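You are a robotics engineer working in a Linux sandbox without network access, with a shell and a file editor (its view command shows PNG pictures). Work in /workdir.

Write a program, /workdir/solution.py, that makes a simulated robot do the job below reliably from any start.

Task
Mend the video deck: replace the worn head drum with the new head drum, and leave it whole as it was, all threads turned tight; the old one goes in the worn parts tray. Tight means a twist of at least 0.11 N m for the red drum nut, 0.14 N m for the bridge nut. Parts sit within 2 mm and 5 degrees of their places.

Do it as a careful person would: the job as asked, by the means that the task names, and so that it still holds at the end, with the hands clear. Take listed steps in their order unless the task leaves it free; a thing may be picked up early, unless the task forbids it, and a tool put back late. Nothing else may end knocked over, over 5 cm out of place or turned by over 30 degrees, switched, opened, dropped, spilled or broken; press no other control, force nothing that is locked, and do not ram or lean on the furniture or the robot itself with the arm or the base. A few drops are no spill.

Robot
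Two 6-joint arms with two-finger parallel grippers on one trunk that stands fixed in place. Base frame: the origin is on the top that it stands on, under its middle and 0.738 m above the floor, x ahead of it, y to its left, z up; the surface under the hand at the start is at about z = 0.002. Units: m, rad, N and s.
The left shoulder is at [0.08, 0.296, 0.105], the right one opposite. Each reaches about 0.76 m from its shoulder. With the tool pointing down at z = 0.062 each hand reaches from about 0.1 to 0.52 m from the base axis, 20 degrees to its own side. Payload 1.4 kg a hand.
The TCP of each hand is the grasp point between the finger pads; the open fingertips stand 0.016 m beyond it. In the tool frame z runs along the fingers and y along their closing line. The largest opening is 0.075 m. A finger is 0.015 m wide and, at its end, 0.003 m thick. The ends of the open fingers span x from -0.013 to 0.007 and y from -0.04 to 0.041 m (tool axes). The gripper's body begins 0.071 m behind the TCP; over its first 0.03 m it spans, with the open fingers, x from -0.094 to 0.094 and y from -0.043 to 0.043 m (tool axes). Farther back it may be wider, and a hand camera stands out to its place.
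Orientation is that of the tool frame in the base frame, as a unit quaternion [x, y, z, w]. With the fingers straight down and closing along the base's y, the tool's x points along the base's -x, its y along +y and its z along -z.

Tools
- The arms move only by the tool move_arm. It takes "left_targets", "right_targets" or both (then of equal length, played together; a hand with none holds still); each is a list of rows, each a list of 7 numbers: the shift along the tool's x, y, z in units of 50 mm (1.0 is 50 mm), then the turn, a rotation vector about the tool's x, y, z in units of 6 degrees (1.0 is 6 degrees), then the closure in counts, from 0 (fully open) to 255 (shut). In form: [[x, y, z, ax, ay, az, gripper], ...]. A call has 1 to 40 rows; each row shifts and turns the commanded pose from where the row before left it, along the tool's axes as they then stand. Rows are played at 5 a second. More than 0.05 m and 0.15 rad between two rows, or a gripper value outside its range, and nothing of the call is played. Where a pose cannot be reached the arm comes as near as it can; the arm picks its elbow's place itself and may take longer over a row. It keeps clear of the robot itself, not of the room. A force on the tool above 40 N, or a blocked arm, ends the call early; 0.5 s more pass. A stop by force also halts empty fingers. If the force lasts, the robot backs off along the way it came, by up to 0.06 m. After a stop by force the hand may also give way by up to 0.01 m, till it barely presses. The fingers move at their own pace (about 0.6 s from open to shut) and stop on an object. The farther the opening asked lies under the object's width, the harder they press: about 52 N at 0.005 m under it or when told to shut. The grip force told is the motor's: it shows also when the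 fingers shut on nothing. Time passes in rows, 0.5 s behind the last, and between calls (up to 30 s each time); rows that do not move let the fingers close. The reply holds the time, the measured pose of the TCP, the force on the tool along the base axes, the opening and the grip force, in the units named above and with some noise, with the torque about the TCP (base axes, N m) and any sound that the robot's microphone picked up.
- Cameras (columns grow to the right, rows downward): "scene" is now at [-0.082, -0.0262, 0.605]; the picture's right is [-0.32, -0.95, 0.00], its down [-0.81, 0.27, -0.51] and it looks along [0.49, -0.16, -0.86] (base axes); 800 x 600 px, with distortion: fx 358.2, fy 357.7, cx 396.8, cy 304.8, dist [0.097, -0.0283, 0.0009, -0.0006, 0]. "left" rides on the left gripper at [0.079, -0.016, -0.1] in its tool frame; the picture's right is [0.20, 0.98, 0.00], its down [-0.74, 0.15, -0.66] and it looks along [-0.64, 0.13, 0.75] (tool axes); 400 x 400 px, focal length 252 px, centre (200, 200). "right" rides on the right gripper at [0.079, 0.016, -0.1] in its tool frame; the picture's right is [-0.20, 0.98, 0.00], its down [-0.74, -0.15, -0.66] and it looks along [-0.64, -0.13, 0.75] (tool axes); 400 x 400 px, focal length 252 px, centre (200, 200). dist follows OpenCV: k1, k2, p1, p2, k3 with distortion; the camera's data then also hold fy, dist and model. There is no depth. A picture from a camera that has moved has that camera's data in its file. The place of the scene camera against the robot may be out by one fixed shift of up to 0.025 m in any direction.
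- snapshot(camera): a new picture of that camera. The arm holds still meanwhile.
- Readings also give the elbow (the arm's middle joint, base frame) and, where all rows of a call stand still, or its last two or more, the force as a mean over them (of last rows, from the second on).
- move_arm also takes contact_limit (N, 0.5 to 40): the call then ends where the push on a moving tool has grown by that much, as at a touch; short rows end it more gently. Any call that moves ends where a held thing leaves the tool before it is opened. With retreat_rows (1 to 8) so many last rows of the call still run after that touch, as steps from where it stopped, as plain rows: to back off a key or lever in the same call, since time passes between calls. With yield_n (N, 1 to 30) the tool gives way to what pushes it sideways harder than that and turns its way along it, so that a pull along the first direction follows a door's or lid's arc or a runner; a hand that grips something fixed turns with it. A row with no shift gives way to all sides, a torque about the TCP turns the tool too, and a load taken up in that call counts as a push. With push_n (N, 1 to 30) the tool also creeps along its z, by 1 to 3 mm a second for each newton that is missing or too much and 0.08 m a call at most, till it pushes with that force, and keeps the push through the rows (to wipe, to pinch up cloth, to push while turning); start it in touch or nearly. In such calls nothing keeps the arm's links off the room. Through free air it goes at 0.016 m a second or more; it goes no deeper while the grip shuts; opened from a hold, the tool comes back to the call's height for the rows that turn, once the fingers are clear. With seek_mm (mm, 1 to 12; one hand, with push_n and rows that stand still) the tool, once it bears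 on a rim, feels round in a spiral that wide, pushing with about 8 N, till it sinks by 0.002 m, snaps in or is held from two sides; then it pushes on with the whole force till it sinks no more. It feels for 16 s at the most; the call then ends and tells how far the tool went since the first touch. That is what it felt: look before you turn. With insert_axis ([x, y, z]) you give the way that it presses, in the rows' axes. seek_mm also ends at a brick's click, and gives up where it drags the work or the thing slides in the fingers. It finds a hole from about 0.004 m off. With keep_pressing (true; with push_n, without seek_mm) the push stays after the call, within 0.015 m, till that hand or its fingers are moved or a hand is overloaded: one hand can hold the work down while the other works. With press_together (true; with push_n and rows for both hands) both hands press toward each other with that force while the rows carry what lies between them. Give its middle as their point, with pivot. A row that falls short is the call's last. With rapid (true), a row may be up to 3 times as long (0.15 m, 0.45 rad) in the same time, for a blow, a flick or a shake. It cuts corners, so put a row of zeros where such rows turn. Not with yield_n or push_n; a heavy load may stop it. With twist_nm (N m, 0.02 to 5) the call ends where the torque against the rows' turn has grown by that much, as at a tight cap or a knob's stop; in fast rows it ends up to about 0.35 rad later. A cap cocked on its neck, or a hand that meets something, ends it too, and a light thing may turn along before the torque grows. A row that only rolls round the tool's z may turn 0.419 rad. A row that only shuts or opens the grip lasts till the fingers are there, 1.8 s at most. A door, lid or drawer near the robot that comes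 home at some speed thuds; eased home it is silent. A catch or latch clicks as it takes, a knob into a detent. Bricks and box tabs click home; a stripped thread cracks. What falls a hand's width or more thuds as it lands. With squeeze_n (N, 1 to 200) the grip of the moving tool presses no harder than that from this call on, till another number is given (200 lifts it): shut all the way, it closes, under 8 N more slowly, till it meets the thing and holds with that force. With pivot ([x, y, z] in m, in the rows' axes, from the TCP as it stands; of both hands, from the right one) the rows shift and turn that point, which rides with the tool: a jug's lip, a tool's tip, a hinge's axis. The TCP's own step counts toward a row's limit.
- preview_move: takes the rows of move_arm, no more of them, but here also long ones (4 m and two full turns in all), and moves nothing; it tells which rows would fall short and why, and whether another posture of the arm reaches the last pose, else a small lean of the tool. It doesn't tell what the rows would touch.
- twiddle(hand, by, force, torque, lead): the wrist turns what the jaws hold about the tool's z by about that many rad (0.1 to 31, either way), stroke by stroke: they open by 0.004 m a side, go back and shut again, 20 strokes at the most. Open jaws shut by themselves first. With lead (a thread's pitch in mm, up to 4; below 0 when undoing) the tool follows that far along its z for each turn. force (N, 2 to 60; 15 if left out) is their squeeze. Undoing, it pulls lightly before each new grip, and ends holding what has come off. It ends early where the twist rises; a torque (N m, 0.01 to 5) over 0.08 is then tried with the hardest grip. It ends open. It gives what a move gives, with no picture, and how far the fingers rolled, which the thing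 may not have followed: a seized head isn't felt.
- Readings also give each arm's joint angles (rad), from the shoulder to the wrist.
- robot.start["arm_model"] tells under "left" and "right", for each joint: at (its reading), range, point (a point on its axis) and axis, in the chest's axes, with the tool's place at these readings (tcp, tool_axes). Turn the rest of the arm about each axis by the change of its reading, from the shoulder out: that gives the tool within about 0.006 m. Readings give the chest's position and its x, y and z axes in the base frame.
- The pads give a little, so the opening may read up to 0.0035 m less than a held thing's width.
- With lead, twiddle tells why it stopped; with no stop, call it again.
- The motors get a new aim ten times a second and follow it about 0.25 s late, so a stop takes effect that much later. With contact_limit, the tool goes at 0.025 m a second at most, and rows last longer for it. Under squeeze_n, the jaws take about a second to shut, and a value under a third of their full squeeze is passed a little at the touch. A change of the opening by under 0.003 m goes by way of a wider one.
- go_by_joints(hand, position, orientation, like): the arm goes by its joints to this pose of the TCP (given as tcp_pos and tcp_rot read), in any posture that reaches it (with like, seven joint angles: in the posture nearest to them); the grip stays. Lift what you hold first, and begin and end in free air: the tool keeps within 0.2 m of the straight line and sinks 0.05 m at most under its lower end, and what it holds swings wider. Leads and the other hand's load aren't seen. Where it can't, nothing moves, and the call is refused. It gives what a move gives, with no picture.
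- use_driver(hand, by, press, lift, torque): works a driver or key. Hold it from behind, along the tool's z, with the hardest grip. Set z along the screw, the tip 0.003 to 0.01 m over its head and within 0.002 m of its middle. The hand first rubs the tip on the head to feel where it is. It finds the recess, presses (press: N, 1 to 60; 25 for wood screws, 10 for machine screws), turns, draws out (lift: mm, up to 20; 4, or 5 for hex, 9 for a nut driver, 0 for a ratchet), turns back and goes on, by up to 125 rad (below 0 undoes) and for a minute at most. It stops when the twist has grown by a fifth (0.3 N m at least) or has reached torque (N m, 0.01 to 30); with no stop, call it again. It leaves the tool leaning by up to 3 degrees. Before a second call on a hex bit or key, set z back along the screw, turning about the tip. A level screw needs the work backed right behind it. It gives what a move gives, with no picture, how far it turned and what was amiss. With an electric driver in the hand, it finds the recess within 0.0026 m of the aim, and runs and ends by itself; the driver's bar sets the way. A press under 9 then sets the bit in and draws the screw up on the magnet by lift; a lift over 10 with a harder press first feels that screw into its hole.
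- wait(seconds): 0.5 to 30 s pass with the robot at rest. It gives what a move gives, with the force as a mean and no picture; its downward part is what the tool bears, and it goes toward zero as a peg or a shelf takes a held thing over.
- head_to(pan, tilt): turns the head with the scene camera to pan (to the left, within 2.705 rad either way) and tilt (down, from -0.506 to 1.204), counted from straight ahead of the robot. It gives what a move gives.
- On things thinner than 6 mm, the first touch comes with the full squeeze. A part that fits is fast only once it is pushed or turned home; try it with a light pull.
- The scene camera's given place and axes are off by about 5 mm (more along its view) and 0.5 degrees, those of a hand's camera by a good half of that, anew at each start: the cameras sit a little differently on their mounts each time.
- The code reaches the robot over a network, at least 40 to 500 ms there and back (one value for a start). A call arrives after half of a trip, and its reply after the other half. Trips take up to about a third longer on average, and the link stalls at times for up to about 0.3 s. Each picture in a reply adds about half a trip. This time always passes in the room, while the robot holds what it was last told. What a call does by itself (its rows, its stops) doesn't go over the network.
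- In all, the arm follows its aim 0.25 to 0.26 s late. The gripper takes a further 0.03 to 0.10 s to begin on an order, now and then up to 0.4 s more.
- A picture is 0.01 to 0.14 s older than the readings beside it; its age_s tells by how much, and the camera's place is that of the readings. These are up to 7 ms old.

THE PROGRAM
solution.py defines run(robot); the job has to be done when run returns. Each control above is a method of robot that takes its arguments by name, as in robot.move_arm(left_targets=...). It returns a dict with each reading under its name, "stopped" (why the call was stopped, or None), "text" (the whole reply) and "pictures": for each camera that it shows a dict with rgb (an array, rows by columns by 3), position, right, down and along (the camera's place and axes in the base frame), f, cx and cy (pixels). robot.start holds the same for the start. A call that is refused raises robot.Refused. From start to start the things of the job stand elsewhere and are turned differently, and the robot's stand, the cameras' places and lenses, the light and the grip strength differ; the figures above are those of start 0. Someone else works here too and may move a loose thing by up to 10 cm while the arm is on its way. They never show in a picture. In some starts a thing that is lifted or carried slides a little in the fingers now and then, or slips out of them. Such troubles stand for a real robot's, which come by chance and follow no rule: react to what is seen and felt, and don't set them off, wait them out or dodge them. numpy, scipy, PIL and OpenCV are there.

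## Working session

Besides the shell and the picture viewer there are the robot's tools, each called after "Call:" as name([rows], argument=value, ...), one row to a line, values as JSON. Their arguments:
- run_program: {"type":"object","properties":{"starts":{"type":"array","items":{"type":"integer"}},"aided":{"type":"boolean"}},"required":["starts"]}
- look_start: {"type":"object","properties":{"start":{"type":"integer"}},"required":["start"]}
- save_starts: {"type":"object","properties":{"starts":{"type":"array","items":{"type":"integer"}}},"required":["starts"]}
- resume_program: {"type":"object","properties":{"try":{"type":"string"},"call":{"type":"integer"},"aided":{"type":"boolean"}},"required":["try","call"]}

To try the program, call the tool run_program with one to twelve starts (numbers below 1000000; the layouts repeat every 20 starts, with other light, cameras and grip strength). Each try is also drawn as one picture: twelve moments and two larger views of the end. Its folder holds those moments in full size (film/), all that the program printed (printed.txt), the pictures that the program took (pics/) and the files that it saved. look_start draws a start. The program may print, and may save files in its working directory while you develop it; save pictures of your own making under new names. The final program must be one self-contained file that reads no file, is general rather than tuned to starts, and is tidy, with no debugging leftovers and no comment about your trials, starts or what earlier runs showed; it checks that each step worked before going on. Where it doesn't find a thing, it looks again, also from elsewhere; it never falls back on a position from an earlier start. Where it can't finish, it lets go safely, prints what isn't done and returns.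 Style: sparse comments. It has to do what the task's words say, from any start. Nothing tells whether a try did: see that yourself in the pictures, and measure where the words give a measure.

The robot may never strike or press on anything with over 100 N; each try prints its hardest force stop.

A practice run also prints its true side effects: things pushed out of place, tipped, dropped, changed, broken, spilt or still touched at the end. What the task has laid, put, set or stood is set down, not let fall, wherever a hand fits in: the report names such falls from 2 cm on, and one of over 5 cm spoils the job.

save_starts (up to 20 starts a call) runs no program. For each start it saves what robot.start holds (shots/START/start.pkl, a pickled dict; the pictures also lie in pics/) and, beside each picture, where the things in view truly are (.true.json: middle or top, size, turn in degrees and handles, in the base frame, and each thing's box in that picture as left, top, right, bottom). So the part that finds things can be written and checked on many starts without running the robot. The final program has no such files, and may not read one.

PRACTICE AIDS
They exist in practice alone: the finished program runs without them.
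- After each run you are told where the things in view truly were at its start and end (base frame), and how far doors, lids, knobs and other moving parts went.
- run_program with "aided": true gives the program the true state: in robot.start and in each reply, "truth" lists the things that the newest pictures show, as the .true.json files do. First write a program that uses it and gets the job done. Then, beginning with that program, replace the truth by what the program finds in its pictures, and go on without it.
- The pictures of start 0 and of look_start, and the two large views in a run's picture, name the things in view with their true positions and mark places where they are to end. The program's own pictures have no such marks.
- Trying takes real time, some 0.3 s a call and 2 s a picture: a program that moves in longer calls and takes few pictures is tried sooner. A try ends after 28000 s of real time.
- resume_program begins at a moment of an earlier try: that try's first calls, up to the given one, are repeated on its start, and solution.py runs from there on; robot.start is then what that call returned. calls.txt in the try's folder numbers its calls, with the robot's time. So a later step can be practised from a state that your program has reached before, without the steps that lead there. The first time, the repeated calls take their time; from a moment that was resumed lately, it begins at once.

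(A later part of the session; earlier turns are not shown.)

```bash
cd /workdir; sed -n 1,330p src/c_job.py
```

```text
# ---------------------------------------------------------------- the job

LOOSE = [20, 20, 20, 0.1, 0.1, 0.1]
STANDBY = hand(polar(-92, 215, 165), -92, 10)
TABLE = [place for place in lattice(500, 100) + [400, -250, 0] if 130 < radius(place) < 730 and place[0] > 50]
HEAD_AIMS = (-0.55, 0.9), (-0.15, 0.9), (-0.95, 0.8)
MAP_CORNER, MAP_STEP = np.array([60.0, -780.0, 0.0]), 3
MAP = MAP_CORNER + MAP_STEP * np.dstack([*np.indices((160, 200)), np.zeros((160, 200))])


class Thing:
    """Something that lies loose. It looks the same when turned by period degrees (0: by any)."""
    threaded = seated = False

    def __init__(self, name, model, period):
        self.name, self.model, self.period = name, model, period
        self.turns = np.arange(0, period, 200 / model[0].size.max()) if period else [0]
        self.pose = self.anchor = None

    def spread(self, side, height):
        """Prior for a fit. A nut is too small to show its tilt or its distance well."""
        if self.threaded:
            return [side, side, height, 0.005, 0.005, 1e-4]
        return [4, 4, 4, 0.06, 0.06, 0.1 if self.period else 1e-4]


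class Part(Thing):
    """A part of the deck, which goes over a stud or spindle that ends at height tip."""

    def __init__(self, name, model, period, seat, tip, hold, opening, torque=None):
        super().__init__(name, model, period)
        self.seat, self.entry, self.hold = frame(place=seat), tip - seat[2], np.array(hold, float)
        self.width, self.opening = 2 * model[0].size.min(), opening
        self.torque, self.threaded, self.seated = torque, torque is not None, True
        self.bearing = self.swing = self.lean = self.grasp = None


def hand_points(opening):
    corners = np.array(finger_corners(opening))
    fingers = np.vstack([*corners, *(corners[:, 1:] + corners[:, :-1]) / 2])
    return np.vstack([fingers, [(x, y, -71) for x in (-60, 0, 50, 94) for y in (-43, 0, 43)]])


class Job:
    def __init__(self, robot):
        self.arm = Arm(robot)
        self.nuts = [Part(f'{end} bridge nut', bridge_nut_model(), 0, (x, 25, 103), 111, (0, 0, 11), 37, 0.14)
                     for end, x in (('first', -64), ('second', 64))]
        self.bridge = Part('bridge', bridge_model(), 180, (0, 25, 91), 111, (-8, 0, 8), 48)
        self.drum_nut = Part('drum nut', drum_nut_model(), 0, (0, 25, 76), 84, (0, 0, 11), 39, 0.11)
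        self.rotor = Part('rotor', rotor_model(), 40, (0, 25, 66), 84, (0, 0, 8.5), 58)
        self.worn, self.new = (Part(f'{age} head drum', drum_model(), 0, (0, 25, 44), 84, (0, 0, 10), 75)
                               for age in ('worn', 'new'))
        self.new.seated = False
        self.tray = Thing('tray', tray_model(), 90)
        self.covers = [*self.nuts, self.bridge, self.drum_nut, self.rotor]
        self.parts = [*self.covers, self.worn, self.new]
        self.carried = self.held = self.gripped = None
        self.scene_shift, self.room, self.deck_known = np.zeros(3), None, False

    def steps(self):
        yield 'find the deck, the tray and the new head drum', self.prepare
        for part in self.covers:
            yield f'take off the {part.name}', partial(self.set_aside, part)
        yield 'put the worn head drum in the tray', self.discard
        for part in [self.new, *self.covers[::-1]]:
            yield f'fit the {part.name}', partial(self.refit, part)
        yield 'check the work', self.review

    @property
    def deck(self):
        return self.arm.gauge.deck()

    # ------------------------------------------------------------ the deck

    def stack(self, tinted=(), skip=None):
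        """The deck's model with the parts that are on it."""
        return deck_model() + [solid.placed(part.seat, part in tinted) for part in self.parts
                               if part.seated and part is not skip for solid in part.model]

    def overview(self, aim):
        self.arm.travel(STANDBY)
        self.arm.call('head_to', pan=aim[0], tilt=aim[1])
        view = View(self.arm.call('snapshot', camera='scene')['pictures']['scene'])
        view.pose = shift(view.pose, self.scene_shift)
        return view

    def find_deck(self):
        """Find the deck from above, then gauge the arm against it from several sides."""
        model = self.stack(tinted=[self.bridge, *self.nuts])
        places = [place for place in TABLE if radius(place) < 520 and abs(azimuth(place)) < 65]
        for aim in HEAD_AIMS:
            view = self.overview(aim)
            tiles = view.search(model, 0, range(0, 360, 10), places)[:4]
            starts = [view.match(model, pose, 12, range(-6, 7, 2))[1] for _, pose in tiles]
            fit = max((view.track(model, start, [5, 5, 15, 0.005, 0.005, 0.05], (4, 3, 2)) for start in starts),
                      key=lambda fit: fit.share)
            if fit.share > 0.45:
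                break
        else:
            raise Mishap('the deck is not in sight')
        self.arm.gauge.place_deck(fit.pose)
        centre = fit.pose[:3, 3] * [1, 1, 0]
        bearing = azimuth(centre)
        for out, aside, height, yaw, lean in [(-50, 0, 175, 0, 5), (-10, 30, 150, -70, 10), (40, 10, 152, 0, 22),
                                              (0, -40, 145, 70, 10), (-60, 0, 200, 0, 20), (-100, 0, 145, 0, 0)]:
            point = centre + rz(bearing) @ [max(out, 215 - radius(centre)), aside, height]
            self.arm.go(hand(point, bearing + yaw, lean)) if self.deck_known else self.arm.travel(hand(point, bearing, lean))
            self.watch_deck(self.look(), model=model)
        correction = self.deck[:3, 3] - fit.pose[:3, 3]
        self.scene_shift = self.scene_shift + correction
        view.pose = shift(view.pose, correction)
        for part in self.parts:
            self.plan(part)
        return view

    def watch_deck(self, view, part=None, model=None):
        """Correct the gauge by this picture; return the deck's pose as it shows at the part's seat."""
        gauge, model = self.arm.gauge, model or self.stack()
        fit = view.track(model, self.deck, LOOSE, (5, 3, 2, 2), gauge.CENTRE)
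        if fit.share < 0.65:
            start = view.match(model, self.deck, 60, range(-12, 13, 3))[1]
            fit = view.track(model, start, LOOSE, (10, 6, 4, 3, 2, 2), gauge.CENTRE)
        self.deck_known = fit.share > 0.5
        if not self.deck_known:
            raise Mishap('the deck is not where it was')
        seen = inv(view.tool) @ fit.pose
        if not gauge.update(view.read, seen, fit.cov):
            gauge.place_deck(fit.pose)
            gauge.update(view.read, seen, fit.cov)
        view.tool = gauge.true(view.read)
        view.pose = view.tool @ self.arm.camera
        if part is None:
            return self.deck
        seat = part.seat[:3, 3]
        local = view.track(model, self.deck, [2, 2, 1, 0.003, 0.003, 0.005], (4, 2, 2), seat).pose
        return level(local @ frame(place=seat), apply(local, seat)[2]) @ frame(place=-seat)

    def plan(self, part):
        """Choose the widest swing and the least lean with which the arm can work at the part's seat."""
        seat = self.deck @ part.seat
        bearing = azimuth(seat[:3, 3])
        if not part.threaded:
            bearing += (heading(self.deck) - bearing + 90) % 180 - 90
        point = seat[:3, 3] + rz(bearing) @ part.hold
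        for swing in (60, 45, 35) if part.threaded else (0,):
            for lean in range(0, 21, 3):
                if all(self.arm.gauge.reaches(hand(point + UP * lift, bearing + k * swing, lean))
                       for lift in (part.entry + 4, 0) for k in (0, -1, 1)):
                    part.bearing, part.swing, part.lean = bearing, swing, lean
                    part.grasp = inv(seat) @ hand(point, bearing, lean)
                    return
        raise Mishap(f'the seat of the {part.name} is out of reach')

    def sight_seated(self, part, lift=0):
        """The part's pose on its stud or spindle, and its height over its seat."""
        view = self.look()
        seat = self.watch_deck(view, part) @ part.seat
        fits = [view.track(part.model, shift(seat, UP * lift) @ frame(rz(turn)), part.spread(0.3, 4), (8, 5, 3, 2))
                for turn in (range(-16, 17, 8) if part is self.rotor else [0])]
        fit = max(fits, key=lambda fit: fit.share)
        if fit.share < 0.5 or apart(fit.pose, seat) > 4:
            part.seated, part.pose, part.anchor = False, level(seat, 0), None
            raise Mishap(f'the {part.name} is not on its seat')
        return fit.pose, fit.pose[2, 3] - seat[2, 3]

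    # ------------------------------------------------------------ loose things

    def look(self):
        view = self.arm.look()
        if self.carried:
            self.check_grip(view)
            view.cover_thing(self.carried.model, view.tool @ self.held)
        return view

    def sight(self, view, thing, guess):
        """Fit a loose thing round a guess, flat or else propped up on something."""
        fit = view.track(thing.model, guess, thing.spread(5, 0.3), (9, 5, 3, 2))
        if fit.share < 0.8:
            start = view.match(thing.model, level(guess, guess[2, 3]), 60, thing.turns)[1]
            starts = [start]
            if thing is not self.tray and not thing.threaded:
                starts += [view.match(thing.model, start @ about(10 * UP, rz(way) @ [0.25, 0, 0]), 8)[1]
                           for way in range(0, 360, 60)]
            fit = max([fit] + [view.track(thing.model, start, thing.spread(5, 6), (8, 5, 3, 2)) for start in starts],
                      key=lambda fit: fit.share)
        if fit.share < 0.6 or self.is_other(thing, fit.pose):
            return False
        thing.pose, thing.anchor = fit.pose, (view.read, inv(view.tool) @ fit.pose)
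        return True

    def is_other(self, thing, pose):
        """Whether something of the same look is known to be there."""
        for twins in self.nuts, (self.worn, self.new):
            for twin in twins:
                if thing in twins and twin is not thing and twin is not self.carried:
                    there = self.deck @ twin.seat if twin.seated else twin.pose
                    if there is not None and apart(there, pose) < 0.7 * twin.width:
                        return True
        return False

    def candidates(self, view, thing, places):
        """Likely places in a wide picture. Drawings have paper round them, real things the table."""
        found = []
        for score, pose in view.search(thing.model, 4, thing.turns, places):
            around = view.colour(apply(pose, thing.model[0].ring()[0] * 1.5))
            if (score > 0.4 and np.ptp(around) > 0.17 * around.max() and radius(pose[:3, 3]) < 700
                    and not self.is_other(thing, pose) and all(apart(pose, other) > 40 for other in found)):
                found.append(pose)
        return found[:2]

    def guesses(self, thing):
        if thing.anchor:
            pose = self.arm.gauge.true(thing.anchor[0]) @ thing.anchor[1]
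            thing.pose = level(pose, pose[2, 3]) if thing.threaded else pose
        if thing.pose is not None:
            last = thing.pose
            yield last
            self.hover(last, 170)
            yield from self.candidates(self.look(), thing, last[:3, 3] + lattice(100, 100))
        for aim in HEAD_AIMS:
            yield from self.candidates(self.overview(aim), thing, TABLE)
        for bearing in range(-60, 61, 30):
            self.arm.travel(hand(polar(bearing, 260, 210), bearing, 5))
            yield from self.candidates(self.look(), thing, TABLE)

    def hover(self, pose, height):
        """Go where the hand's camera sees a place from steeply above."""
        bearing, distance = azimuth(pose[:3, 3]), radius(pose[:3, 3])
        if distance > 480:
            tool = hand(polar(bearing, min(distance - 30, 490), max(height, 110)), bearing + 90)
        else:
            tool = hand(polar(bearing, max(distance, 215), height), bearing)
        while self.gap(apply(tool, hand_points(75))).min() < 25:
            tool = shift(tool, 10 * UP)
        self.arm.travel(tool)

    def locate(self, thing):
        for guess in self.guesses(thing):
            self.hover(guess, 110 if thing is self.tray else 75)
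            if self.sight(self.look(), thing, guess):
                return
        raise Mishap(f'the {thing.name} is not in sight')

    def gap(self, points, skip=None):
        """Distance of points from the deck and from the loose things."""
        things = [(self.stack(), self.deck)]
        things += [(thing.model[:2], thing.pose) for thing in [self.tray, *self.parts]
                   if thing.pose is not None and not thing.seated and thing not in (skip, self.carried)]
        return np.min([solid.gap(apply(inv(pose), points)) for model, pose in things for solid in model], 0)

    def map_table(self):
        """Note how far each point beside the deck is from anything but bare table."""
        seen, rough = np.zeros((2, *MAP.shape[:2]), bool)
        for bearing in -28, -55:
            self.arm.travel(hand(polar(bearing, 255, 210), bearing))
            view = self.arm.look()
            pixels = view.pixels(MAP)
            seen |= view.sample(view.free, pixels)
            rough |= view.sample(np.linalg.norm(view.contrast(), axis=2), pixels) > 0.16
        patches = cv2.connectedComponents((seen & ~rough).astype(np.uint8), connectivity=4)[1]
        at_the_arm = patches[(radius(MAP) < 230) & (np.abs(azimuth(MAP) + 30) < 25) & (patches > 0)]
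        self.room = MAP_STEP * cv2.distanceTransform(np.isin(patches, at_the_arm).astype(np.uint8), cv2.DIST_L2, 5)

    def room_at(self, points):
        cells = np.rint((points - MAP_CORNER) / MAP_STEP).astype(int)[..., :2].clip(0, np.subtract(self.room.shape, 1))
        return np.minimum(self.room[cells[..., 0], cells[..., 1]], self.gap(points * [1, 1, 0]) - 16)

    def choose_spot(self, part):
        """A bare place near the deck where the carried part can be laid and taken up again."""
        spots = MAP[::3, ::3].reshape(-1, 3)
        spots = spots[(np.abs(radius(spots) - 330) < 110) & (self.room_at(spots) > part.width / 2 + 10)]
        flat = frame(rz(-heading(inv(self.held))))
        steep = np.radians(max(0, 180 - tilt(inv(self.held)) - 42))
        flat = shift(frame(rot([0, steep, 0])) @ flat, UP * np.sin(steep) * part.width / 2)
        for spot in spots[np.argsort(np.linalg.norm(spots - self.deck[:3, 3], axis=1) + 0.5 * radius(spots))]:
            for turn in 0, 30, -30, 60, -60:
                pose = frame(rz(azimuth(spot) + turn), spot + UP) @ flat
                tool = pose @ inv(self.held)
                points = apply(tool, hand_points(part.opening))
                low = np.vstack([apply(pose, part.model[0].hull()), points[points[:, 2] < 22]])
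                if (self.room_at(low).min() > 9 and self.gap(points).min() > 15 and self.arm.gauge.reaches(tool)
                        and self.arm.gauge.reaches(hand(spot + 30 * UP, azimuth(spot) + turn, part.lean))
                        and radius(points).min() > 115):
                    return pose
        raise Mishap(f'there is no room for the {part.name}')

    def choose_grasp(self, part):
        """Turn and extra lean for taking a loose part: reachable, clear and as upright as can be."""
        options = []
        for turn in range(0, 360, part.period or 15):
            pose = part.pose @ frame(rz(turn))
            askew = abs(wrap(heading(pose @ part.grasp) - azimuth(pose[:3, 3])))
            for lean in range(0, 61, 3) if askew < 100 else ():
                grasp = part.grasp @ about(PINCH, [0, -np.radians(lean), 0])
                if self.arm.gauge.reaches(pose @ grasp, 0.06):
                    points = apply(pose @ grasp, hand_points(part.opening))
                    gap = min(self.gap(points, part).min(), points[:, 2].min() + 8, radius(points).min() - 100)
                    options.append((lean + askew / 20 + 5 * max(0, 8 - gap), turn, lean, pose, grasp))
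                    break
        if not options:
            raise Mishap(f'the {part.name} is out of reach')
        return min(options)[2:]

    # ------------------------------------------------------------ taking and laying down

    def close_on(self, part, pose):
        self.arm.jaws(0)
        if abs(self.arm.width + 0.7 - part.width) > 2.5:
            raise Mishap(f'the fingers missed the {part.name}')
        self.carry(part, pose)

    def carry(self, part, pose):
        self.gripped = inv(self.arm.at) @ pose
        self.gripped[1, 3] = 0
        self.carried, self.held, part.seated, part.anchor = part, self.gripped, False, None
        view = self.arm.look()
        fit = view.track(part.model, view.tool @ self.gripped, part.spread(2, 0.35))
        if fit.share > 0.6:
            self.held = self.gripped = inv(view.tool) @ fit.pose

    def check_grip(self, view):
        """See how the carried part lies in the fingers now."""
        part = self.carried
        if self.arm.width < part.width - 5:
            raise Mishap(f'the {part.name} slipped out')
        fits = [view.track(part.model, view.tool @ self.gripped, part.spread(0.4, 3), (9, 5, 3, 2))]
        if fits[0].share < 0.75:
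            for angle in np.radians(range(-20, 21, 10)):
                start = view.match(part.model, view.tool @ about(PINCH, [0, angle, 0]) @ self.gripped, 10)[1]
```

```bash
cd /workdir; sed -n 331,700p src/c_job.py; cat src/dev.py; cat e12.py
```

```text
                fits.append(view.track(part.model, start, part.spread(4, 4)))
        fit = max(fits, key=lambda fit: fit.share)
        if fit.share > 0.6:
            self.held = inv(view.tool) @ fit.pose
        return fit.share > 0.6

    def release(self):
        part, self.carried = self.carried, None
        self.arm.jaws(part.opening)

    def pick(self, part):
        """Take a loose part; return the extra lean that this needed."""
        arm = self.arm
        arm.jaws(75)
        self.locate(part)
        lean, part.pose, grasp = self.choose_grasp(part)
        arm.jaws(part.opening)
        arm.travel(shift(part.pose @ grasp, 32 * UP))
        for _ in range(4):
            before = part.pose
            if lean < 20 and not self.sight(self.look(), part, part.pose):
                raise Mishap(f'the {part.name} has been moved')
            if np.abs(untwist(inv(before) @ part.pose) * [1, 1, 1, 40, 40, 40]).max() > 6:
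                raise Mishap(f'the {part.name} has been moved')
            if np.linalg.norm(apply(arm.at, PINCH) - apply(part.pose @ grasp, PINCH)) < 1.6:
                break
            arm.go(part.pose @ grasp, step=6)
            arm.settle()
        self.close_on(part, part.pose)
        arm.move(30 * UP, step=8)
        self.look()
        return lean

    def set_down(self, part, pose):
        arm = self.arm
        landed = arm.sink(arm.at[2, 3] - (pose @ inv(self.held))[2, 3] + 12)
        arm.ease()
        rests = arm.at @ self.held
        if not landed or abs(rests[2, 3] - pose[2, 3]) > 8:
            self.room[np.linalg.norm(MAP - pose[:3, 3], axis=2) < 60] = 0
            raise Mishap(f'the {part.name} found no footing')
        part.pose = level(rests, rests[2, 3] - np.sin(np.radians(tilt(pose))) * part.width / 2)
        self.release()
        arm.move(30 * UP, step=10)
        if tilt(pose) < 1 and not self.sight(self.look(), part, part.pose):
            raise Mishap(f'the {part.name} is not where it was laid')

    def park(self, part):
        pose = self.choose_spot(part)
        self.arm.travel(shift(pose @ inv(self.held), 16 * UP))
        self.look()
        self.set_down(part, pose)

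    # ------------------------------------------------------------ work at the deck

    def close_in(self, part, turn=0, lift=0):
        """Bring the open fingers round a part on the deck; return its pose and height over its seat."""
        arm, grasp = self.arm, frame(rz(turn)) @ part.grasp
        arm.jaws(part.opening)
        tool = shift(self.deck @ part.seat @ grasp, UP * (lift + 20))
        if apart(arm.goal, tool) > 10:
            arm.travel(shift(tool, UP * (SAFE_HEIGHT - tool[2, 3])))
            tool = shift(self.watch_deck(self.look(), part) @ part.seat @ grasp, UP * (lift + 20))
        arm.go(tool, step=15)
        pose, height = self.sight_seated(part, lift)
        arm.go(level(pose, pose[2, 3]) @ frame(rz(heading(self.deck @ part.seat) - heading(pose))) @ grasp, step=6)
        arm.settle()
        return pose, height

    def strokes(self, nut, sense, count, short=0):
        """Take a new grip and turn the nut, count times; sense 1 undoes it, -1 does it up."""
        arm, poses, closures = self.arm, [self.arm.goal], []
        arm.trim[[0, 1, 3]] = 0
        for _ in range(count):
            centre = apply(poses[-1], PINCH)
            back = swivel(poses[-1], centre, wrap(nut.bearing - heading(poses[-1])) - sense * nut.swing)
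            degrees = sense * (2 * nut.swing - short)
            forth = swivel(back[-1], centre, degrees, PITCH * degrees / 360)
            poses += [poses[-1], *back, back[-1], back[-1], *forth, forth[-1]]
            closures += [closure_for(nut.opening)] * (len(back) + 2) + [255] * (len(forth) + 2)
        arm.goal = poses[-1]
        arm.play([arm.aim(pose) for pose in poses[1:]], closures, rapid=True)
        if count and abs(arm.width + 0.7 - nut.width) > 2.5:
            raise Mishap(f'the fingers missed the {nut.name}')

    def comes_away(self):
        """Pull lightly and say whether the hand rises."""
        arm = self.arm
        goal, height = arm.goal, arm.at[2, 3]
        arm.go(shift(goal, UP * (height - goal[2, 3] + 10)), step=5)
        if arm.at[2, 3] - height > 3:
            return True
        arm.go(goal, step=5)
        return False

    def unscrew(self, nut):
        pose, height = self.close_in(nut, -nut.swing)
        stroke = PITCH * nut.swing / 180
        self.strokes(nut, 1, max(0, int((THREAD_LENGTH - 1 - max(height, 0)) / stroke)))
        for _ in range(int(3 / stroke)):
            self.strokes(nut, 1, 1)
            on_tip = inv(self.arm.at) @ level(pose, pose[2, 3] - height + THREAD_LENGTH)
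            if self.comes_away():
                return self.carry(nut, self.arm.at @ on_tip @ frame(rz(nut.swing)))
        raise Mishap(f'the {nut.name} does not come off')

    def draw_off(self, part):
        """Lift the carried part clear of its stud or spindle, unless it is stuck there."""
        arm = self.arm
        while (arm.at @ self.held)[2, 3] < part.seat[2, 3] + part.entry + 4:
            arm.move(7 * UP)
            if arm.goal[2, 3] - arm.at[2, 3] > 16:
                arm.ease()
                part.seated = True
                self.release()
                raise Mishap(f'the {part.name} is stuck')

    def take(self, part):
        if self.carried is part:
            return
        if not part.seated:
            self.pick(part)
            return
        if part.threaded:
            self.unscrew(part)
        else:
            pose, _ = self.close_in(part)
            if part is self.rotor:
                turn = frame(rz(heading(pose) - heading(self.deck @ part.seat)))
                part.seat, part.grasp = part.seat @ turn, inv(turn) @ part.grasp
            self.close_on(part, pose)
        self.draw_off(part)

    def align(self, part, lift):
        """Bring the carried part's hole over its stud or spindle; return the seat's pose."""
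        arm = self.arm
        for attempt in range(5):
            view = arm.look()
            if not self.check_grip(view):
                self.park(part)
                raise Mishap(f'the {part.name} lies askew in the fingers')
            view.cover_thing(part.model, view.tool @ self.held)
            seat = self.watch_deck(view, part) @ part.seat @ frame(rz(part.swing))
            miss = untwist(inv(shift(seat, UP * lift)) @ arm.at @ self.held)
            if attempt == 4 or np.abs(miss * [1, 1, 0.25, 0, 0, 64 * (part is self.bridge)]).max() < 0.55:
                return seat
            arm.go(shift(seat, UP * lift) @ inv(self.held), step=8)
            arm.settle(0.35)

    def stir(self, reach):
        goal = self.arm.goal
        spiral = [rz(45 * k) @ [reach * min(1, k / 8), 0, 0] for k in range(1, 17)]
        self.arm.go(*[shift(goal, offset) for offset in spiral], goal)

    def insert(self, part):
        """Lower the carried part over its stud or spindle until it is seated or its thread has taken."""
        arm = self.arm
        tool = self.deck @ part.seat @ frame(rz(part.swing)) @ inv(self.held)
        arm.travel(shift(tool, UP * max(SAFE_HEIGHT - 10 - tool[2, 3], part.entry + 12)))
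        seat = self.align(part, part.entry + 3)
        for reach in 0, 2.5, 4:
            if reach:
                self.stir(reach)
            arm.sink((arm.at @ self.held)[2, 3] - seat[2, 3] + 4)
            if part.threaded:
                centre = (arm.at @ self.held)[:3, 3]
                arm.go(*swivel(arm.goal, centre, -2 * part.swing, step=6.5))
                if not self.comes_away():
                    break
                arm.go(*swivel(shift(arm.goal, 4 * UP), centre, 2 * part.swing, step=6.5))
                seat = self.align(part, part.entry + 3)
                arm.sink(part.entry + 3)
            elif (arm.at @ self.held)[2, 3] - seat[2, 3] < 2:
                arm.move(-4 * UP)
                break
        else:
            raise Mishap(f'the {part.name} does not go on')
        arm.ease()
        part.seated = True
        self.release()

    def tighten(self, nut):
        arm = self.arm
        _, height = self.close_in(nut, nut.swing, THREAD_LENGTH / 2)
        arm.go(*swivel(arm.goal, apply(arm.goal, PINCH), -10, step=5), step=6)
        idle = arm.torque
        stroke = PITCH * nut.swing / 180
        self.strokes(nut, -1, max(0, int((min(height, THREAD_LENGTH) - 0.3) / stroke)))
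        for _ in range(int(3 / stroke)):
            self.strokes(nut, -1, 1, short=18)
            twists = []
            for pose in swivel(arm.goal, apply(arm.goal, PINCH), -18, step=6.5):
                arm.go(pose)
                twists.append(arm.torque - idle)
            if np.median(twists) > nut.torque + 0.05:
                return arm.jaws(nut.opening)
        raise Mishap(f'the {nut.name} does not get tight')

    def check_seated(self, part):
        arm = self.arm
        arm.move(22 * UP, step=10)
        pose, height = self.sight_seated(part)
        if abs(height) > 2 or tilt(pose) > 4:
            self.take(part)
            raise Mishap(f'the {part.name} was not down on its seat')

    # ------------------------------------------------------------ the steps

    def prepare(self):
        arm = self.arm
        for bearing in -42, -32, -52:
            arm.travel(hand(polar(bearing, 225, 75), bearing, -10))
            if arm.place_camera():
                break
        else:
            raise Mishap("the hand's camera does not show the fingers")
        view = self.find_deck()
        for thing in self.tray, self.new:
            found = [pose for pose in self.candidates(view, thing, TABLE)
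                     if self.gap(pose[None, :3, 3], thing).min() > 10]
            if found:
                thing.pose = found[0]
            else:
                self.locate(thing)
        self.map_table()

    def set_aside(self, part):
        self.take(part)
        self.park(part)

    def discard(self):
        arm, drum, tray = self.arm, self.worn, self.tray
        self.take(drum)
        self.locate(tray)
        for _ in range(3):
            centre = tray.pose[:3, 3]
            bearing = azimuth(centre)
            yaw = bearing + (heading(tray.pose) - bearing + 45) % 90 - 45
            point = centre + rz(yaw) @ [np.clip(215 - radius(centre), 0, 18), 0, 4]
            pose = frame(rz(yaw - heading(inv(self.held))), point)
            arm.go(shift(pose @ inv(self.held), 50 * UP))
            if not self.sight(self.look(), tray, tray.pose):
                break
            if np.linalg.norm(tray.pose[:3, 3] - centre) < 4:
                arm.move(-34 * UP, step=12)
                return self.set_down(drum, pose)
        raise Mishap('the tray has been moved')

    def refit(self, part):
        if not part.seated:
            if self.carried is not part and self.pick(part) > 6:
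                self.park(part)
                self.pick(part)
            self.insert(part)
        if part.threaded:
            self.tighten(part)
        self.check_seated(part)

    def review(self):
        if self.carried is self.worn:
            self.discard()
        self.arm.jaws(75)
        self.locate(self.tray)
        self.locate(self.worn)
        if np.abs((inv(self.tray.pose) @ self.worn.pose)[:2, 3]).max() > 33:
            self.discard()
        self.arm.travel(STANDBY)

    # ------------------------------------------------------------ when things go wrong

    def recover(self):
        """Get the hand up into free air and take stock of what it still holds."""
        arm, part = self.arm, self.carried
        if part and arm.call('wait', seconds=1) and arm.width < part.width - 5:
            last = arm.at @ self.held
            part.seated = apart(last, self.deck @ part.seat) < 5
            part.pose, self.carried = level(last, 1), None
        if not self.carried:
            arm.jaws(min(75, arm.width + 14))
        elif apart(arm.at @ self.held, self.deck @ part.seat) < 15:
            self.draw_off(part)
        arm.move(25 * UP, step=10)
        arm.travel(shift(arm.goal, UP * max(0, SAFE_HEIGHT - arm.goal[2, 3])))
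        if arm.adrift:
            arm.regain()
        if self.room is not None and not self.deck_known:
            self.find_deck()

    def attempt(self, step, tries=6):
        """Do a step, with fresh goes after mishaps; return the last mishap if it will not work."""
        mishap = None
        for _ in range(tries):
            try:
                if mishap:
                    self.recover()
                return step()
            except Mishap as error:
                mishap = error
        return mishap

    def withdraw(self):
        self.recover()
        if self.carried:
            self.park(self.carried)
        self.arm.travel(STANDBY)


def run(robot):
    job = Job(robot)
    steps = list(job.steps())
    for done, (_, step) in enumerate(steps):
        mishap = job.attempt(step)
        if mishap:
            job.attempt(job.withdraw, tries=3)
            print(f'Stopped because {mishap}. Not done:', '; '.join(name for name, _ in steps[done:]))
            return
    print('The new head drum is in, the deck is whole and the worn drum is in the tray.')


# ================================================================ practice-only tracing
import pickle, sys, time, traceback, functools
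np.set_printoptions(precision=1, suppress=True, linewidth=200)
LOG = []; J = [None]; CALLS = [0]; DEPTH = [0]
def pp(T): return f'{T[:3,3]} {Rotation.from_matrix(T[:3,:3]).as_euler("xyz",degrees=True)}'
def say(*a): print(' ' * DEPTH[0] + ' '.join(map(str, a)))
_call = Arm.call
def call(self, name, **k):
    CALLS[0] += 1; r = _call(self, name, **k)
    for l in r['text'].split('\n'):
        if l and not l.startswith(('left_', 'right_', 'time_s', 'chest', 'head', 'right joints allow', 'taken')): say('>>', l[:260])
    if name == 'snapshot':
        j = J[0]; LOG.append(dict(call=CALLS[0], cam=k['camera'], pic=r['pictures'][k['camera']], state=self.gauge.state.copy(), mount=self.mount, camera=self.camera, width=self.width, held=j.held, carried=j.carried and j.carried.name, truth=r.get('truth')))
        say(f'[pic {len(LOG)-1} call {CALLS[0]}]')
    return r
Arm.call = call
_play = Arm.play
def play(self, commands, closures=None, **o):
    try: _play(self, commands, closures, **o)
    finally:
        r = self.reading; at = self.at; D = self.gauge.deck()
        say(f"c{CALLS[0]} t{r['time_s']} n{len(commands)} deck{apply(inv(D) @ at, PINCH)} h{heading(at):.1f} l{180-tilt(at):.1f} lag{self.read[:3,3]-self.command[:3,3]}{np.degrees(rotvec(self.read[:3,:3] @ self.command[:3,:3].T))} F{r['right_ft_force']} Mz{self.torque} w{self.width:.1f}")
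Arm.play = play
def trace(cls, name, after=None):
    f = getattr(cls, name)
    @functools.wraps(f)
    def g(self, *a, **k):
        say(name, *[x.name for x in a if isinstance(x, Thing)], *[round(x, 1) for x in a if isinstance(x, (int, float))]) if not after else None
        DEPTH[0] += 1
        try: r = f(self, *a, **k)
        except Mishap as e:
            if not hasattr(e, 'said'): e.said = 1; say('!! MISHAP', e, 'call', CALLS[0])
            raise
        finally: DEPTH[0] -= 1
        if after: say(name, after(self, r, *a, **k))
        return r
    setattr(cls, name, g)
for n in 'find_deck locate pick set_down park close_in unscrew draw_off align stir insert tighten check_seated recover map_table overview'.split(): trace(Job, n)
SH = []
_track = View.track
def track(self, *a, **k):
    f = _track(self, *a, **k); SH.append(round(f.share, 2)); return f
View.track = track
def shares():
    s = list(map(float, SH[-9:])); SH.clear(); return s
trace(Job, 'watch_deck', lambda j, r, v, part=None, model=None: f'{shares()} deck {j.deck[:3,3]} {heading(j.deck):.2f} res {(r @ part.seat)[:3,3]-(j.deck @ part.seat)[:3,3] if part else ""} {heading(r)-heading(j.deck):.2f}')
trace(Job, 'sight', lambda j, r, v, t, g: f'{t.name} {r} {shares()} guess {g[:3,3]} -> {pp(t.pose) if r else ""}')
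trace(Job, 'sight_seated', lambda j, r, p, *a: f'{p.name} {shares()} h {r[1]:.2f} {pp(inv(j.deck @ p.seat) @ r[0])}')
trace(Job, 'check_grip', lambda j, r, v: f'{r} {shares()} {pp(j.held)}')
trace(Job, 'carry', lambda j, r, p, pose: f'{p.name} {shares()} {pp(j.held)}')
trace(Job, 'plan', lambda j, r, p: f'{p.name} {p.bearing:.0f} {p.swing} {p.lean}')
trace(Job, 'choose_spot', lambda j, r, p: pp(r))
trace(Job, 'choose_grasp', lambda j, r, p: f'{r[0]} {pp(r[1] @ r[2])}')
trace(Job, 'candidates', lambda j, r, v, t, pl: f'{t.name} {[p[:3,3] for p in r]}')
trace(Job, 'comes_away', lambda j, r: r)
trace(Arm, 'place_camera', lambda a, r: f'{r} {shares()} {a.camera[:3,3]}')
_update = Gauge.update
def update(self, *a):
    r = _update(self, *a)
    if not r: say('!! gauge update rejected')
    return r
Gauge.update = update
def keep(job, k):
    robot = job.arm.robot; job.arm.robot = None
    pickle.dump((dict(vars(job), arm=None, nuts=None, covers=None, parts=None, carried=None, bridge=None, drum_nut=None, rotor=None, worn=None, new=None, tray=None),
                 {a: b for a, b in vars(job.arm).items() if a != 'gauge'}, {a: b for a, b in vars(job.arm.gauge).items() if a != 'chain'}, vars(job.arm.gauge.chain),
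                 [{a: b for a, b in vars(t).items() if a not in ('model', 'turns', 'hold', 'opening')} for t in job.parts + [job.tray]], CALLS[0]), open(f'step{k}.pkl', 'wb'))
    job.arm.robot = robot
def revive(robot, path):
    d, arm, gauge, chain, things, CALLS[0] = pickle.load(open(path, 'rb'))
    init = Arm.__init__; Arm.__init__ = lambda s, r: None; job = Job(robot); Arm.__init__ = init
    vars(job).update({a: b for a, b in d.items() if b is not None}); vars(job.arm).update(arm); job.arm.robot = robot
    job.arm.gauge = Gauge.__new__(Gauge); vars(job.arm.gauge).update(gauge); job.arm.gauge.chain = Chain.__new__(Chain); vars(job.arm.gauge.chain).update(chain)
    for t, v in zip(job.parts + [job.tray], things): vars(t).update(v)
    return job
def run(robot):
    real = sys.stdout; sys.stdout = open('out.txt', 'w', buffering=1); t0 = time.time()
    try:
        job = J[0] = revive(robot, f'/workdir/runs/{RESUME[0]}/step{RESUME[1]}.pkl') if RESUME else Job(robot)
        for k, (name, step) in enumerate(job.steps()):
            if RESUME and k < RESUME[1] or k in SKIP: continue
            if k >= LAST: break
            print(f'=== STEP {k} {name} call {CALLS[0]} t {job.arm.reading["time_s"]} real {time.time()-t0:.0f}'); keep(job, k)
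            mishap = job.attempt(step, TRIES)
            if mishap:
                print('=== GAVE UP', mishap); print('GAVE UP in', name, mishap, file=real); break
        else: print('all steps done', file=real)
        if 'extra' in globals(): extra(job)
        print(f'=== END call {CALLS[0]} t {job.arm.reading["time_s"]} real {time.time()-t0:.0f}')
    except Exception:
        traceback.print_exc(file=sys.stdout); print(traceback.format_exc()[-400:], file=real)
    finally:
        pickle.dump(LOG, open('log.pkl', 'wb')); sys.stdout.flush()
        print('mishaps:', [l.strip()[10:] for l in open('out.txt') if 'MISHAP' in l], file=real); sys.stdout = real
Job.candidates=lambda s,v,t,p:[frame(place=[900,900,0])]
def extra(job):
    arm=job.arm
    def lag():
        for d in ([8,0,0],[-16,0,0],[8,8,0],[0,-16,0],[0,8,8],[0,0,-8]): arm.move(np.array(d,float))
    arm.travel(hand(polar(-40,300,150),-40));lag();print('REGAIN');arm.regain();lag()
```

```bash
cd /workdir; for s in 0 1; do echo == $s; head -c 3500 runs/016_start$s/out.txt; echo ...; tail -n 25 runs/016_start$s/out.txt; done
```

```text
== 0
=== STEP 0 find the deck, the tray and the new head drum call 0 t 0.0 real 0
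c1 t3.9 n16 deck[ 226.9 -451.    77.6] h-41.9 l9.8 lag[-0.4 -0.4  2.6][-0.2 -0.1  0.1] F[0.6, -1.5, 0.8] Mz0.06 w75.0
 [pic 0 call 2]
place_camera True [0.98] [ 79.8  16.1 -99.6]
find_deck
 overview
  c3 t8.4 n17 deck[  53.5 -515.4  164.4] h-91.7 l9.9 lag[ 1.  -0.6 -0.5][0.1 0.2 0.3] F[0.4, -1.9, 1.2] Mz0.03 w75.0
  [pic 1 call 5]
 c6 t30.6 n31 deck[-13.8 -48.2 175.5] h22.4 l5.2 lag[ 0.3 -1.2  0.5][ 0.2 -0.1 -0.2] F[1.4, 0.7, 0.7] Mz-0.05 w75.0
 [pic 2 call 7]
 watch_deck [0.93, 0.93, 0.18, 0.15, 0.96] deck [ 352.2 -179.2   -0. ] -50.72 res  0.00
 c8 t33.8 n11 deck[-33.6  -5.3 151.7] h-47.3 l9.8 lag[ 0.  -0.1  1.7][ 0.5 -0.2  0.1] F[0.4, -0.3, 0.9] Mz0.05 w75.0
 [pic 3 call 9]
 watch_deck [0.96] deck [ 351.3 -177.9   -0. ] -50.11 res  0.00
 c10 t37.0 n11 deck[  1.6  36.5 151.4] h22.5 l21.5 lag[-0.2 -0.  -0.7][-0.4  0.4 -0.1] F[-1.4, -0.3, -0.2] Mz-0.08 w75.0
 [pic 4 call 11]
 watch_deck [0.95] deck [ 351.9 -177.9   -0. ] -49.95 res  0.00
 c12 t40.1 n11 deck[ 35.5 -16.9 145.4] h92.4 l10.0 lag[-1.1  1.3  0.5][-0.  -0.1 -0.2] F[-6.7, 0.0, -4.3] Mz-0.07 w75.0
 [pic 5 call 13]
 watch_deck [0.95] deck [ 350.1 -179.3    0.1] -50.05 res  0.00
 c14 t43.4 n11 deck[-18.8 -58.7 199.3] h23.0 l20.2 lag[ 1.   0.6 -0.7][ 0.3 -0.   0.4] F[1.0, -1.3, -0.4] Mz0.07 w75.0
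 [pic 6 call 15]
 watch_deck [0.96] deck [ 351.1 -179.     0.2] -50.06 res  0.00
 c16 t44.9 n3 deck[-31.4 -95.8 147.1] h22.7 l0.8 lag[-1.1  0.9  2.4][ 0.4 -0.7  0.1] F[-2.2, -2.1, -2.4] Mz0.08 w75.0
 [pic 7 call 17]
 watch_deck [0.95] deck [ 351.6 -178.8    0.3] -49.65 res  0.00
 plan first bridge nut 35 60 0
 plan second bridge nut 14 60 0
 plan bridge -50 0 0
 plan drum nut 24 60 0
 plan rotor -50 0 0
 plan worn head drum -50 0 0
 plan new head drum -50 0 0
locate new head drum
 overview
  c18 t52.4 n31 deck[  62.8 -444.7  165.6] h-91.6 l9.9 lag[0.9 0.2 0.9][0.1 0.1 0.4] F[0.5, -0.1, -1.0] Mz-0.02 w75.0
  [pic 8 call 20]
 c22 t65.6 n49 deck[-217.1  179.1  141.3] h143.9 l13.0 lag[ 6.3  0.6 31.7][ 4.4 -2.4 -1. ] F[3.2, 1.9, 9.0] Mz0.13 w75.0
 [pic 9 call 23]
 sight new head drum False [0.0, 0.0, 0.0, 0.0, 0.0, 0.0, 0.0, 0.0] guess [900. 900.   0.] -> 
 overview
  c25 t77.6 n49 deck[  64.2 -446.2  164.3] h-91.5 l10.1 lag[ 0.6 -1.8 -0.4][-0.1 -0.1  0.5] F[0.1, -2.6, 0.9] Mz0.02 w75.0
  [pic 10 call 27]
 c29 t90.9 n49 deck[-214.7  177.6  140.7] h143.6 l12.4 lag[ 6.6 -2.1 31.1][ 3.7 -2.4 -1.4] F[-2.8, -9.8, 1.8] Mz0.15 w74.8
 [pic 11 call 30]
 sight new head drum False [0.0, 0.0, 0.0, 0.0, 0.0, 0.0, 0.0, 0.0] guess [900. 900.   0.] -> 
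 overview
  c32 t102.8 n49 deck[  64.6 -445.5  166.5] h-91.4 l10.2 lag[ 1.4 -1.5  1.8][-0.2 -0.2  0.6] F[0.4, -1.7, 0.7] Mz0.06 w75.0
  [pic 12 call 34]
 c36 t116.5 n49 deck[-219.2  176.6  142.1] h144.4 l12.3 lag[ 2.9  0.6 32.4][ 3.8 -2.1 -0.5] F[0.5, -1.5, 7.1] Mz0.19 w74.8
 [pic 13 call 37]
 sight new head drum False [0.0, 0.0, 0.0, 0.0, 0.0, 0.0, 0.0, 0.0] guess [900. 900.   0.] -> 
 c39 t130.9 n61 deck[ 160.3 -347.4  209.4] h-59.9 l11.0 lag[ 0.7 -0.8 -0.3][-0.2  0.3  0.1] F[0.9, 0.2, 0.8] Mz0.0 w75.0
 [pic 14 call 40]
 c42 t145.3 n61 deck[-216.7  177.4  140.6] h143.8 l12.7 lag[ 5.1 -0.8 30.9][ 4.1 -2.4 -1.1] F[-2.2, -7.4, 3.4] Mz0.07 w75.0
 [pic 15 call 43]
 sight new head drum False [0.0, 0.0, 0.0, 0.0, 0.0, 0.0, 0.0, 0.0] guess [900. 900.   0.] -> 
 c45 t156.8 n47 deck[ 149. -212.  210.] h-29.4 l11.1 lag[1.4 0.3 0.3][-0.2 -0.   0.6] F[1.5, -0.1, 1.6] Mz0.02 w75.0
 [pic 16 call 46]...
 c251 t864.9 n35 deck[-222.3  175.8  141.1] h144.8 l12.4 lag[ 1.5  2.  32.2][ 3.8 -2.2 -0.2] F[-4.2, -6.8, 3.9] Mz0.17 w74.8
 [pic 93 call 252]
 sight new head drum False [0.0, 0.0, 0.0, 0.0, 0.0, 0.0, 0.0, 0.0] guess [900. 900.   0.] -> 
 c253 t870.0 n19 deck[-187.4  -54.6  208.1] h60.4 l11.0 lag[-1.   3.6 -0.8][0.  0.  0.4] F[2.8, 2.9, 2.9] Mz0.04 w75.0
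 [pic 94 call 254]
 c255 t875.3 n19 deck[-225.3  175.8  139.8] h145.2 l12.6 lag[-0.4  4.2 30.9][ 4.1 -2.1  0.3] F[-5.5, -10.2, 4.1] Mz0.37 w74.8
 [pic 95 call 256]
 sight new head drum False [0.0, 0.0, 0.0, 0.0, 0.0, 0.0, 0.0, 0.0] guess [900. 900.   0.] -> 
 !! MISHAP the new head drum is not in sight call 256
=== GAVE UP the new head drum is not in sight
c258 t887.7 n51 deck[ 198.4 -248.4  149.8] h-39.7 l0.2 lag[-0.5  1.6  0.9][0.1 0.1 0.3] F[-2.5, 1.9, -0.6] Mz0.08 w75.0
c259 t888.7 n2 deck[ 202.8 -245.4  150.2] h-40.2 l0.2 lag[-3.4  0.2  1.3][-0.2 -0.1 -0.2] F[-2.0, 0.1, -1.2] Mz-0.01 w75.0
c260 t890.0 n3 deck[ 194.6 -255.9  148.5] h-40.2 l0.3 lag[-0.7 -0.3 -0.4][ 0.2  0.2 -0.2] F[1.5, -2.6, 1.1] Mz-0.01 w75.0
c261 t891.1 n2 deck[ 192.6 -246.6  148.5] h-40.2 l0.4 lag[-2.9 -0.8 -0.4][ 0.2  0.4 -0.2] F[-1.4, -0.6, 0.0] Mz0.04 w75.0
c262 t892.4 n3 deck[ 204.7 -254.   150.3] h-40.2 l0.2 lag[-0.8  1.3  1.4][-0.2 -0.1 -0.2] F[-1.8, 2.3, -1.5] Mz-0.04 w75.0
c263 t893.4 n2 deck[ 198.8 -250.   154.5] h-40.2 l0.4 lag[-1.5  0.2 -2.5][ 0.2  0.3 -0.2] F[0.2, -0.3, -1.8] Mz0.04 w75.0
c264 t894.5 n2 deck[ 199.6 -250.2  150.1] h-40.1 l0.2 lag[-1.2 -0.5  1.2][ 0.1  0.1 -0.1] F[2.1, -1.9, 1.6] Mz-0.01 w75.0
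REGAIN
c266 t896.5 n2 deck[ 204.6 -244.9  150.8] h-40.2 l0.1 lag[-0.7 -0.3  0.6][-0.2 -0.1 -0.1] F[-5.7, 3.5, -3.8] Mz0.02 w75.0
c267 t897.8 n3 deck[ 195.6 -255.2  149.2] h-40.2 l0.4 lag[ 1.6 -0.2 -0.9][ 0.1  0.2 -0.1] F[2.4, -1.4, 1.3] Mz-0.03 w75.0
c268 t898.8 n2 deck[ 193.7 -245.8  148.5] h-40.1 l0.4 lag[-0.3 -0.7 -1.7][ 0.1  0.2 -0. ] F[-0.4, -0.7, 0.5] Mz0.04 w75.0
c269 t900.1 n3 deck[ 205.  -254.2  149.5] h-40.2 l0.1 lag[ 0.4  1.4 -0.6][-0.2 -0.2 -0.1] F[-0.8, 2.1, -1.2] Mz-0.07 w75.0
c270 t901.2 n2 deck[ 200.1 -251.6  154. ] h-40.1 l0.6 lag[-0.7 -1.3 -4.2][ 0.3  0.4 -0. ] F[0.5, -0.3, -1.9] Mz0.06 w75.0
c271 t902.3 n2 deck[ 200.4 -250.7  149.6] h-40.1 l0.4 lag[ 0.2 -0.9 -0.6][ 0.1  0.2 -0. ] F[2.1, -1.9, 0.6] Mz0.02 w75.0
=== END call 271 t 902.3 real 1074
== 1
=== STEP 0 find the deck, the tray and the new head drum call 0 t 0.0 real 0
c1 t4.1 n16 deck[ 227.7 -452.    77.7] h-41.7 l9.4 lag[ 0.4 -1.4  2.7][-0.4 -0.4  0.3] F[1.7, -1.9, 2.2] Mz0.03 w75.0
 [pic 0 call 2]
place_camera True [0.95] [ 77.9  17.  -99.9]
find_deck
 overview
  c3 t9.1 n17 deck[  53.3 -515.4  165.3] h-91.7 l9.8 lag[ 0.7 -0.6  0.3][ 0.2 -0.2  0.3] F[-0.3, -1.8, 1.3] Mz0.0 w75.0
  [pic 1 call 5]
 c6 t30.3 n28 deck[-19.4 -47.2 174.8] h8.2 l5.3 lag[-1.1  0.3 -0.2][ 0.  -0.3 -0.6] F[-2.6, -1.0, -1.0] Mz-0.03 w75.0
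 [pic 2 call 7]
 watch_deck [0.85, 0.47, 0.19, 0.21, 0.13, 0.94] deck [ 394.4 -250.5   -0.1] -57.82 res  0.00
 c8 t34.5 n11 deck[-31.4   8.7 152.3] h-61.1 l9.9 lag[-0.4 -0.1  2.3][ 0.2 -0.3  0.1] F[2.2, 1.2, 2.1] Mz0.05 w75.0
 [pic 3 call 9]
 watch_deck [0.88] deck [ 394.2 -249.6   -0.1] -57.45 res  0.00
 c10 t38.4 n11 deck[  7.7  45.8 150.2] h8.7 l21.7 lag[-0.7  0.1 -2. ][-0.1  0.3 -0.1] F[-5.9, -0.2, -3.8] Mz-0.06 w75.0
 [pic 4 call 11]
 watch_deck [0.36, 0.95] deck [ 394.6 -249.7   -0.1] -59.88 res  0.00
 c12 t42.8 n11 deck[ 35.9  -8.2 145. ] h78.8 l10.1 lag[-0.3  2.1  0.1][ 0.1 -0.4  0. ] F[-1.4, 0.3, 0.8] Mz-0.03 w75.0
 [pic 5 call 13]
 watch_deck [0.94] deck [ 392.3 -251.    -0. ] -59.99 res  0.00
 c14 t46.6 n11 deck[-21.2 -47.2 198.9] h9.1 l19.8 lag[ 0.3  0.4 -1.1][-0.1  0.2  0.3] F[4.4, 0.6, 4.0] Mz0.07 w75.0
 [pic 6 call 15]
 watch_deck [0.93] deck [ 393.5 -251.2    0.2] -60.04 res  0.00
 c16 t48.8 n3 deck[-35.1 -83.5 146.1] h9.0 l1.0 lag[2.5 0.2 1.6][ 0.2 -1.   0.2] F[0.8, 0.7, 1.4] Mz0.04 w75.0
 [pic 7 call 17]
 watch_deck [0.9] deck [ 393.8 -251.1    0.4] -59.88 res  0.00
 plan first bridge nut 20 60 0
 plan second bridge nut 1 60 3
 plan bridge -60 0 0
 plan drum nut 10 60 0
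 plan rotor -60 0 0
 plan worn head drum -60 0 0
 plan new head drum -60 0 0
locate new head drum
 overview
  c18 t56.2 n28 deck[  57.6 -427.1  164.1] h-91.7 l10.0 lag[ 0.8 -0.4 -0.4][-0.  -0.   0.3] F[0.9, 0.6, -0.7] Mz0.02 w75.0
  [pic 8 call 20]
 c22 t71.0 n52 deck[-335.7  138.4  128.3] h144.7 l12.1 lag[ 3.7  6.6 19.9][ 3.7 -1.8 -0.1] F[-0.4, 0.7, 7.6] Mz0.07 w74.8
 [pic 9 call 23]
 sight new head drum False [0.0, 0.0, 0.0, 0.0, 0.0, 0.0, 0.0, 0.0] guess [900. 900.   0.] -> 
 overview
  c25 t84.3 n52 deck[  58.6 -427.   164.9] h-91.6 l10.2 lag[ 1.2 -1.1  0.4][-0.2 -0.3  0.4] F[-0.1, -2.4, 2.0] Mz0.05 w75.0
  [pic 10 call 27]
 c29 t99.5 n52 deck[-334.1  135.1  128.9] h144.8 l11.4 lag[ 1.6  3.6 20.3][ 3.  -1.7 -0.2] F[-4.2, -8.4, -0.9] Mz0.02 w75.0
 [pic 11 call 30]
 sight new head drum False [0.0, 0.0, 0.0, 0.0, 0.0, 0.0, 0.0, 0.0] guess [900. 900.   0.] -> 
 overview
  c32 t113.1 n52 deck[  58.3 -427.4  164.1] h-91.6 l10.1 lag[ 0.6 -1.1 -0.4][-0.1 -0.4  0.5] F[0.3, -1.4, 1.2] Mz0.01 w75.0
  [pic 12 call 34]
 c36 t128.5 n52 deck[-335.2  135.6  129.5] h144.7 l11.7 lag[ 1.4  4.8 21. ][ 3.2 -1.7 -0.3] F[4.2, 5.5, 8.1] Mz0.12 w74.8
 [pic 13 call 37]
 sight new head drum False [0.0, 0.0, 0.0, 0.0, 0.0, 0.0, 0.0, 0.0] guess [900. 900.   0.] -> 
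 c39 t143.9 n61 deck[ 134.9 -312.2  209.4] h-59.6 l9.0 lag[ 1.5  0.8 -0.2][ 0.  -0.1  0.4] F[1.6, -1.6, 1.3] Mz0.02 w75.0
 [pic 14 call 40]
 c42 t159.3 n61 deck[-333.1  135.3  127.9] h144.9 l11.5 lag[ 2.3  3.  19.5][ 3.  -1.8 -0. ] F[-1.6, -3.4, 3.3] Mz0.13 w74.8
 [pic 15 call 43]
 sight new head drum False [0.0, 0.0, 0.0, 0.0, 0.0, 0.0, 0.0, 0.0] guess [900. 900.   0.] -> 
 c45 t171.8 n47 deck[  99.4 -182.6  209.1] h-29.5 l8.9 lag[ 0.7  1.5 -0.5][-0.2  0.3  0.4] F[2.1, -0.8, 0.9] Mz0.0 w75.0
 [p...
 c251 t941.9 n35 deck[-332.6  136.8  127.6] h144.8 l11.5 lag[ 3.3  3.  20.2][ 2.8 -2.1 -0.2] F[2.3, 3.6, 6.5] Mz0.12 w74.8
 [pic 93 call 252]
 sight new head drum False [0.0, 0.0, 0.0, 0.0, 0.0, 0.0, 0.0, 0.0] guess [900. 900.   0.] -> 
 c253 t947.6 n19 deck[-256.5  -84.8  206. ] h60.2 l7.1 lag[ 0.6  3.2 -2.4][-0.1 -0.4  0.2] F[1.8, 2.2, 1.3] Mz0.05 w75.0
 [pic 94 call 254]
 c255 t953.3 n19 deck[-335.4  136.   129.2] h144.8 l11.6 lag[ 1.1  5.  21.9][ 3.1 -1.9 -0.2] F[-0.6, -0.6, 5.3] Mz0.08 w74.8
 [pic 95 call 256]
 sight new head drum False [0.0, 0.0, 0.0, 0.0, 0.0, 0.0, 0.0, 0.0] guess [900. 900.   0.] -> 
 !! MISHAP the new head drum is not in sight call 256
=== GAVE UP the new head drum is not in sight
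c258 t966.7 n51 deck[ 157.5 -209.2  147.1] h-39.5 l0.1 lag[-0.   0.4 -1.3][ 0.1 -0.   0.5] F[0.9, -0.6, 1.6] Mz0.01 w75.0
c259 t968.1 n2 deck[ 161.3 -204.4  148.3] h-39.8 l0.4 lag[-2.1 -0.6  0. ][-0.2 -0.4  0.2] F[-3.1, 2.7, -2.7] Mz0.02 w75.0
c260 t969.6 n3 deck[ 154.  -216.3  147. ] h-40.1 l0.1 lag[ 0.1 -0.1 -1.3][ 0.  -0.1 -0.1] F[1.7, -1.8, 1.9] Mz-0.03 w75.0
c261 t971.0 n2 deck[ 150.  -207.1  146.9] h-40.1 l0.1 lag[-2.  -0.1 -1.4][ 0.  -0.1 -0.1] F[-3.4, 1.3, -1.6] Mz0.04 w75.0
c262 t972.6 n3 deck[ 163.1 -213.5  149. ] h-40.1 l0.6 lag[-1.   1.4  0.8][-0.4 -0.5 -0.1] F[-2.0, 2.8, -1.9] Mz-0.05 w75.0
c263 t974.0 n2 deck[ 158.  -210.8  153.2] h-39.9 l0.0 lag[-1.2 -0.9 -3.2][-0.   0.   0.1] F[0.0, -0.7, -0.5] Mz0.01 w75.0
c264 t975.3 n2 deck[ 157.8 -210.8  147.4] h-40.1 l0.1 lag[-1.3 -0.7 -1. ][-0.  -0.1 -0.1] F[2.1, -1.8, 1.7] Mz0.0 w75.0
REGAIN
c266 t977.8 n2 deck[ 160.6 -205.1  147.5] h-39.9 l0.2 lag[-1.6  0.3  0.1][-0.1 -0.1  0.1] F[-4.1, 2.8, -3.6] Mz0.04 w75.0
c267 t979.4 n3 deck[ 153.5 -217.2  147. ] h-40.1 l0.3 lag[ 0.4  0.4 -0.5][0.3 0.3 0. ] F[3.0, -1.2, 0.5] Mz0.02 w75.0
c268 t980.7 n2 deck[ 149.9 -207.9  146.7] h-39.9 l0.4 lag[-1.4  0.3 -0.8][0.2 0.4 0.1] F[-1.4, 0.6, -2.0] Mz0.03 w75.0
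c269 t982.3 n3 deck[ 163.9 -214.4  147.7] h-40.1 l0.2 lag[-0.   0.9  0.4][-0.1 -0.1 -0. ] F[-2.2, 3.0, -1.9] Mz-0.02 w75.0
c270 t983.7 n2 deck[ 158.9 -211.6  152. ] h-40.0 l0.2 lag[-0.1 -1.4 -3.4][0.2 0.2 0. ] F[4.2, -4.9, 2.4] Mz0.05 w75.0
c271 t985.1 n2 deck[ 158.5 -211.9  146.4] h-40.0 l0.3 lag[-0.6 -1.3 -1.1][0.2 0.3 0. ] F[1.5, -2.5, 1.1] Mz0.05 w75.0
=== END call 271 t 985.1 real 1123
```

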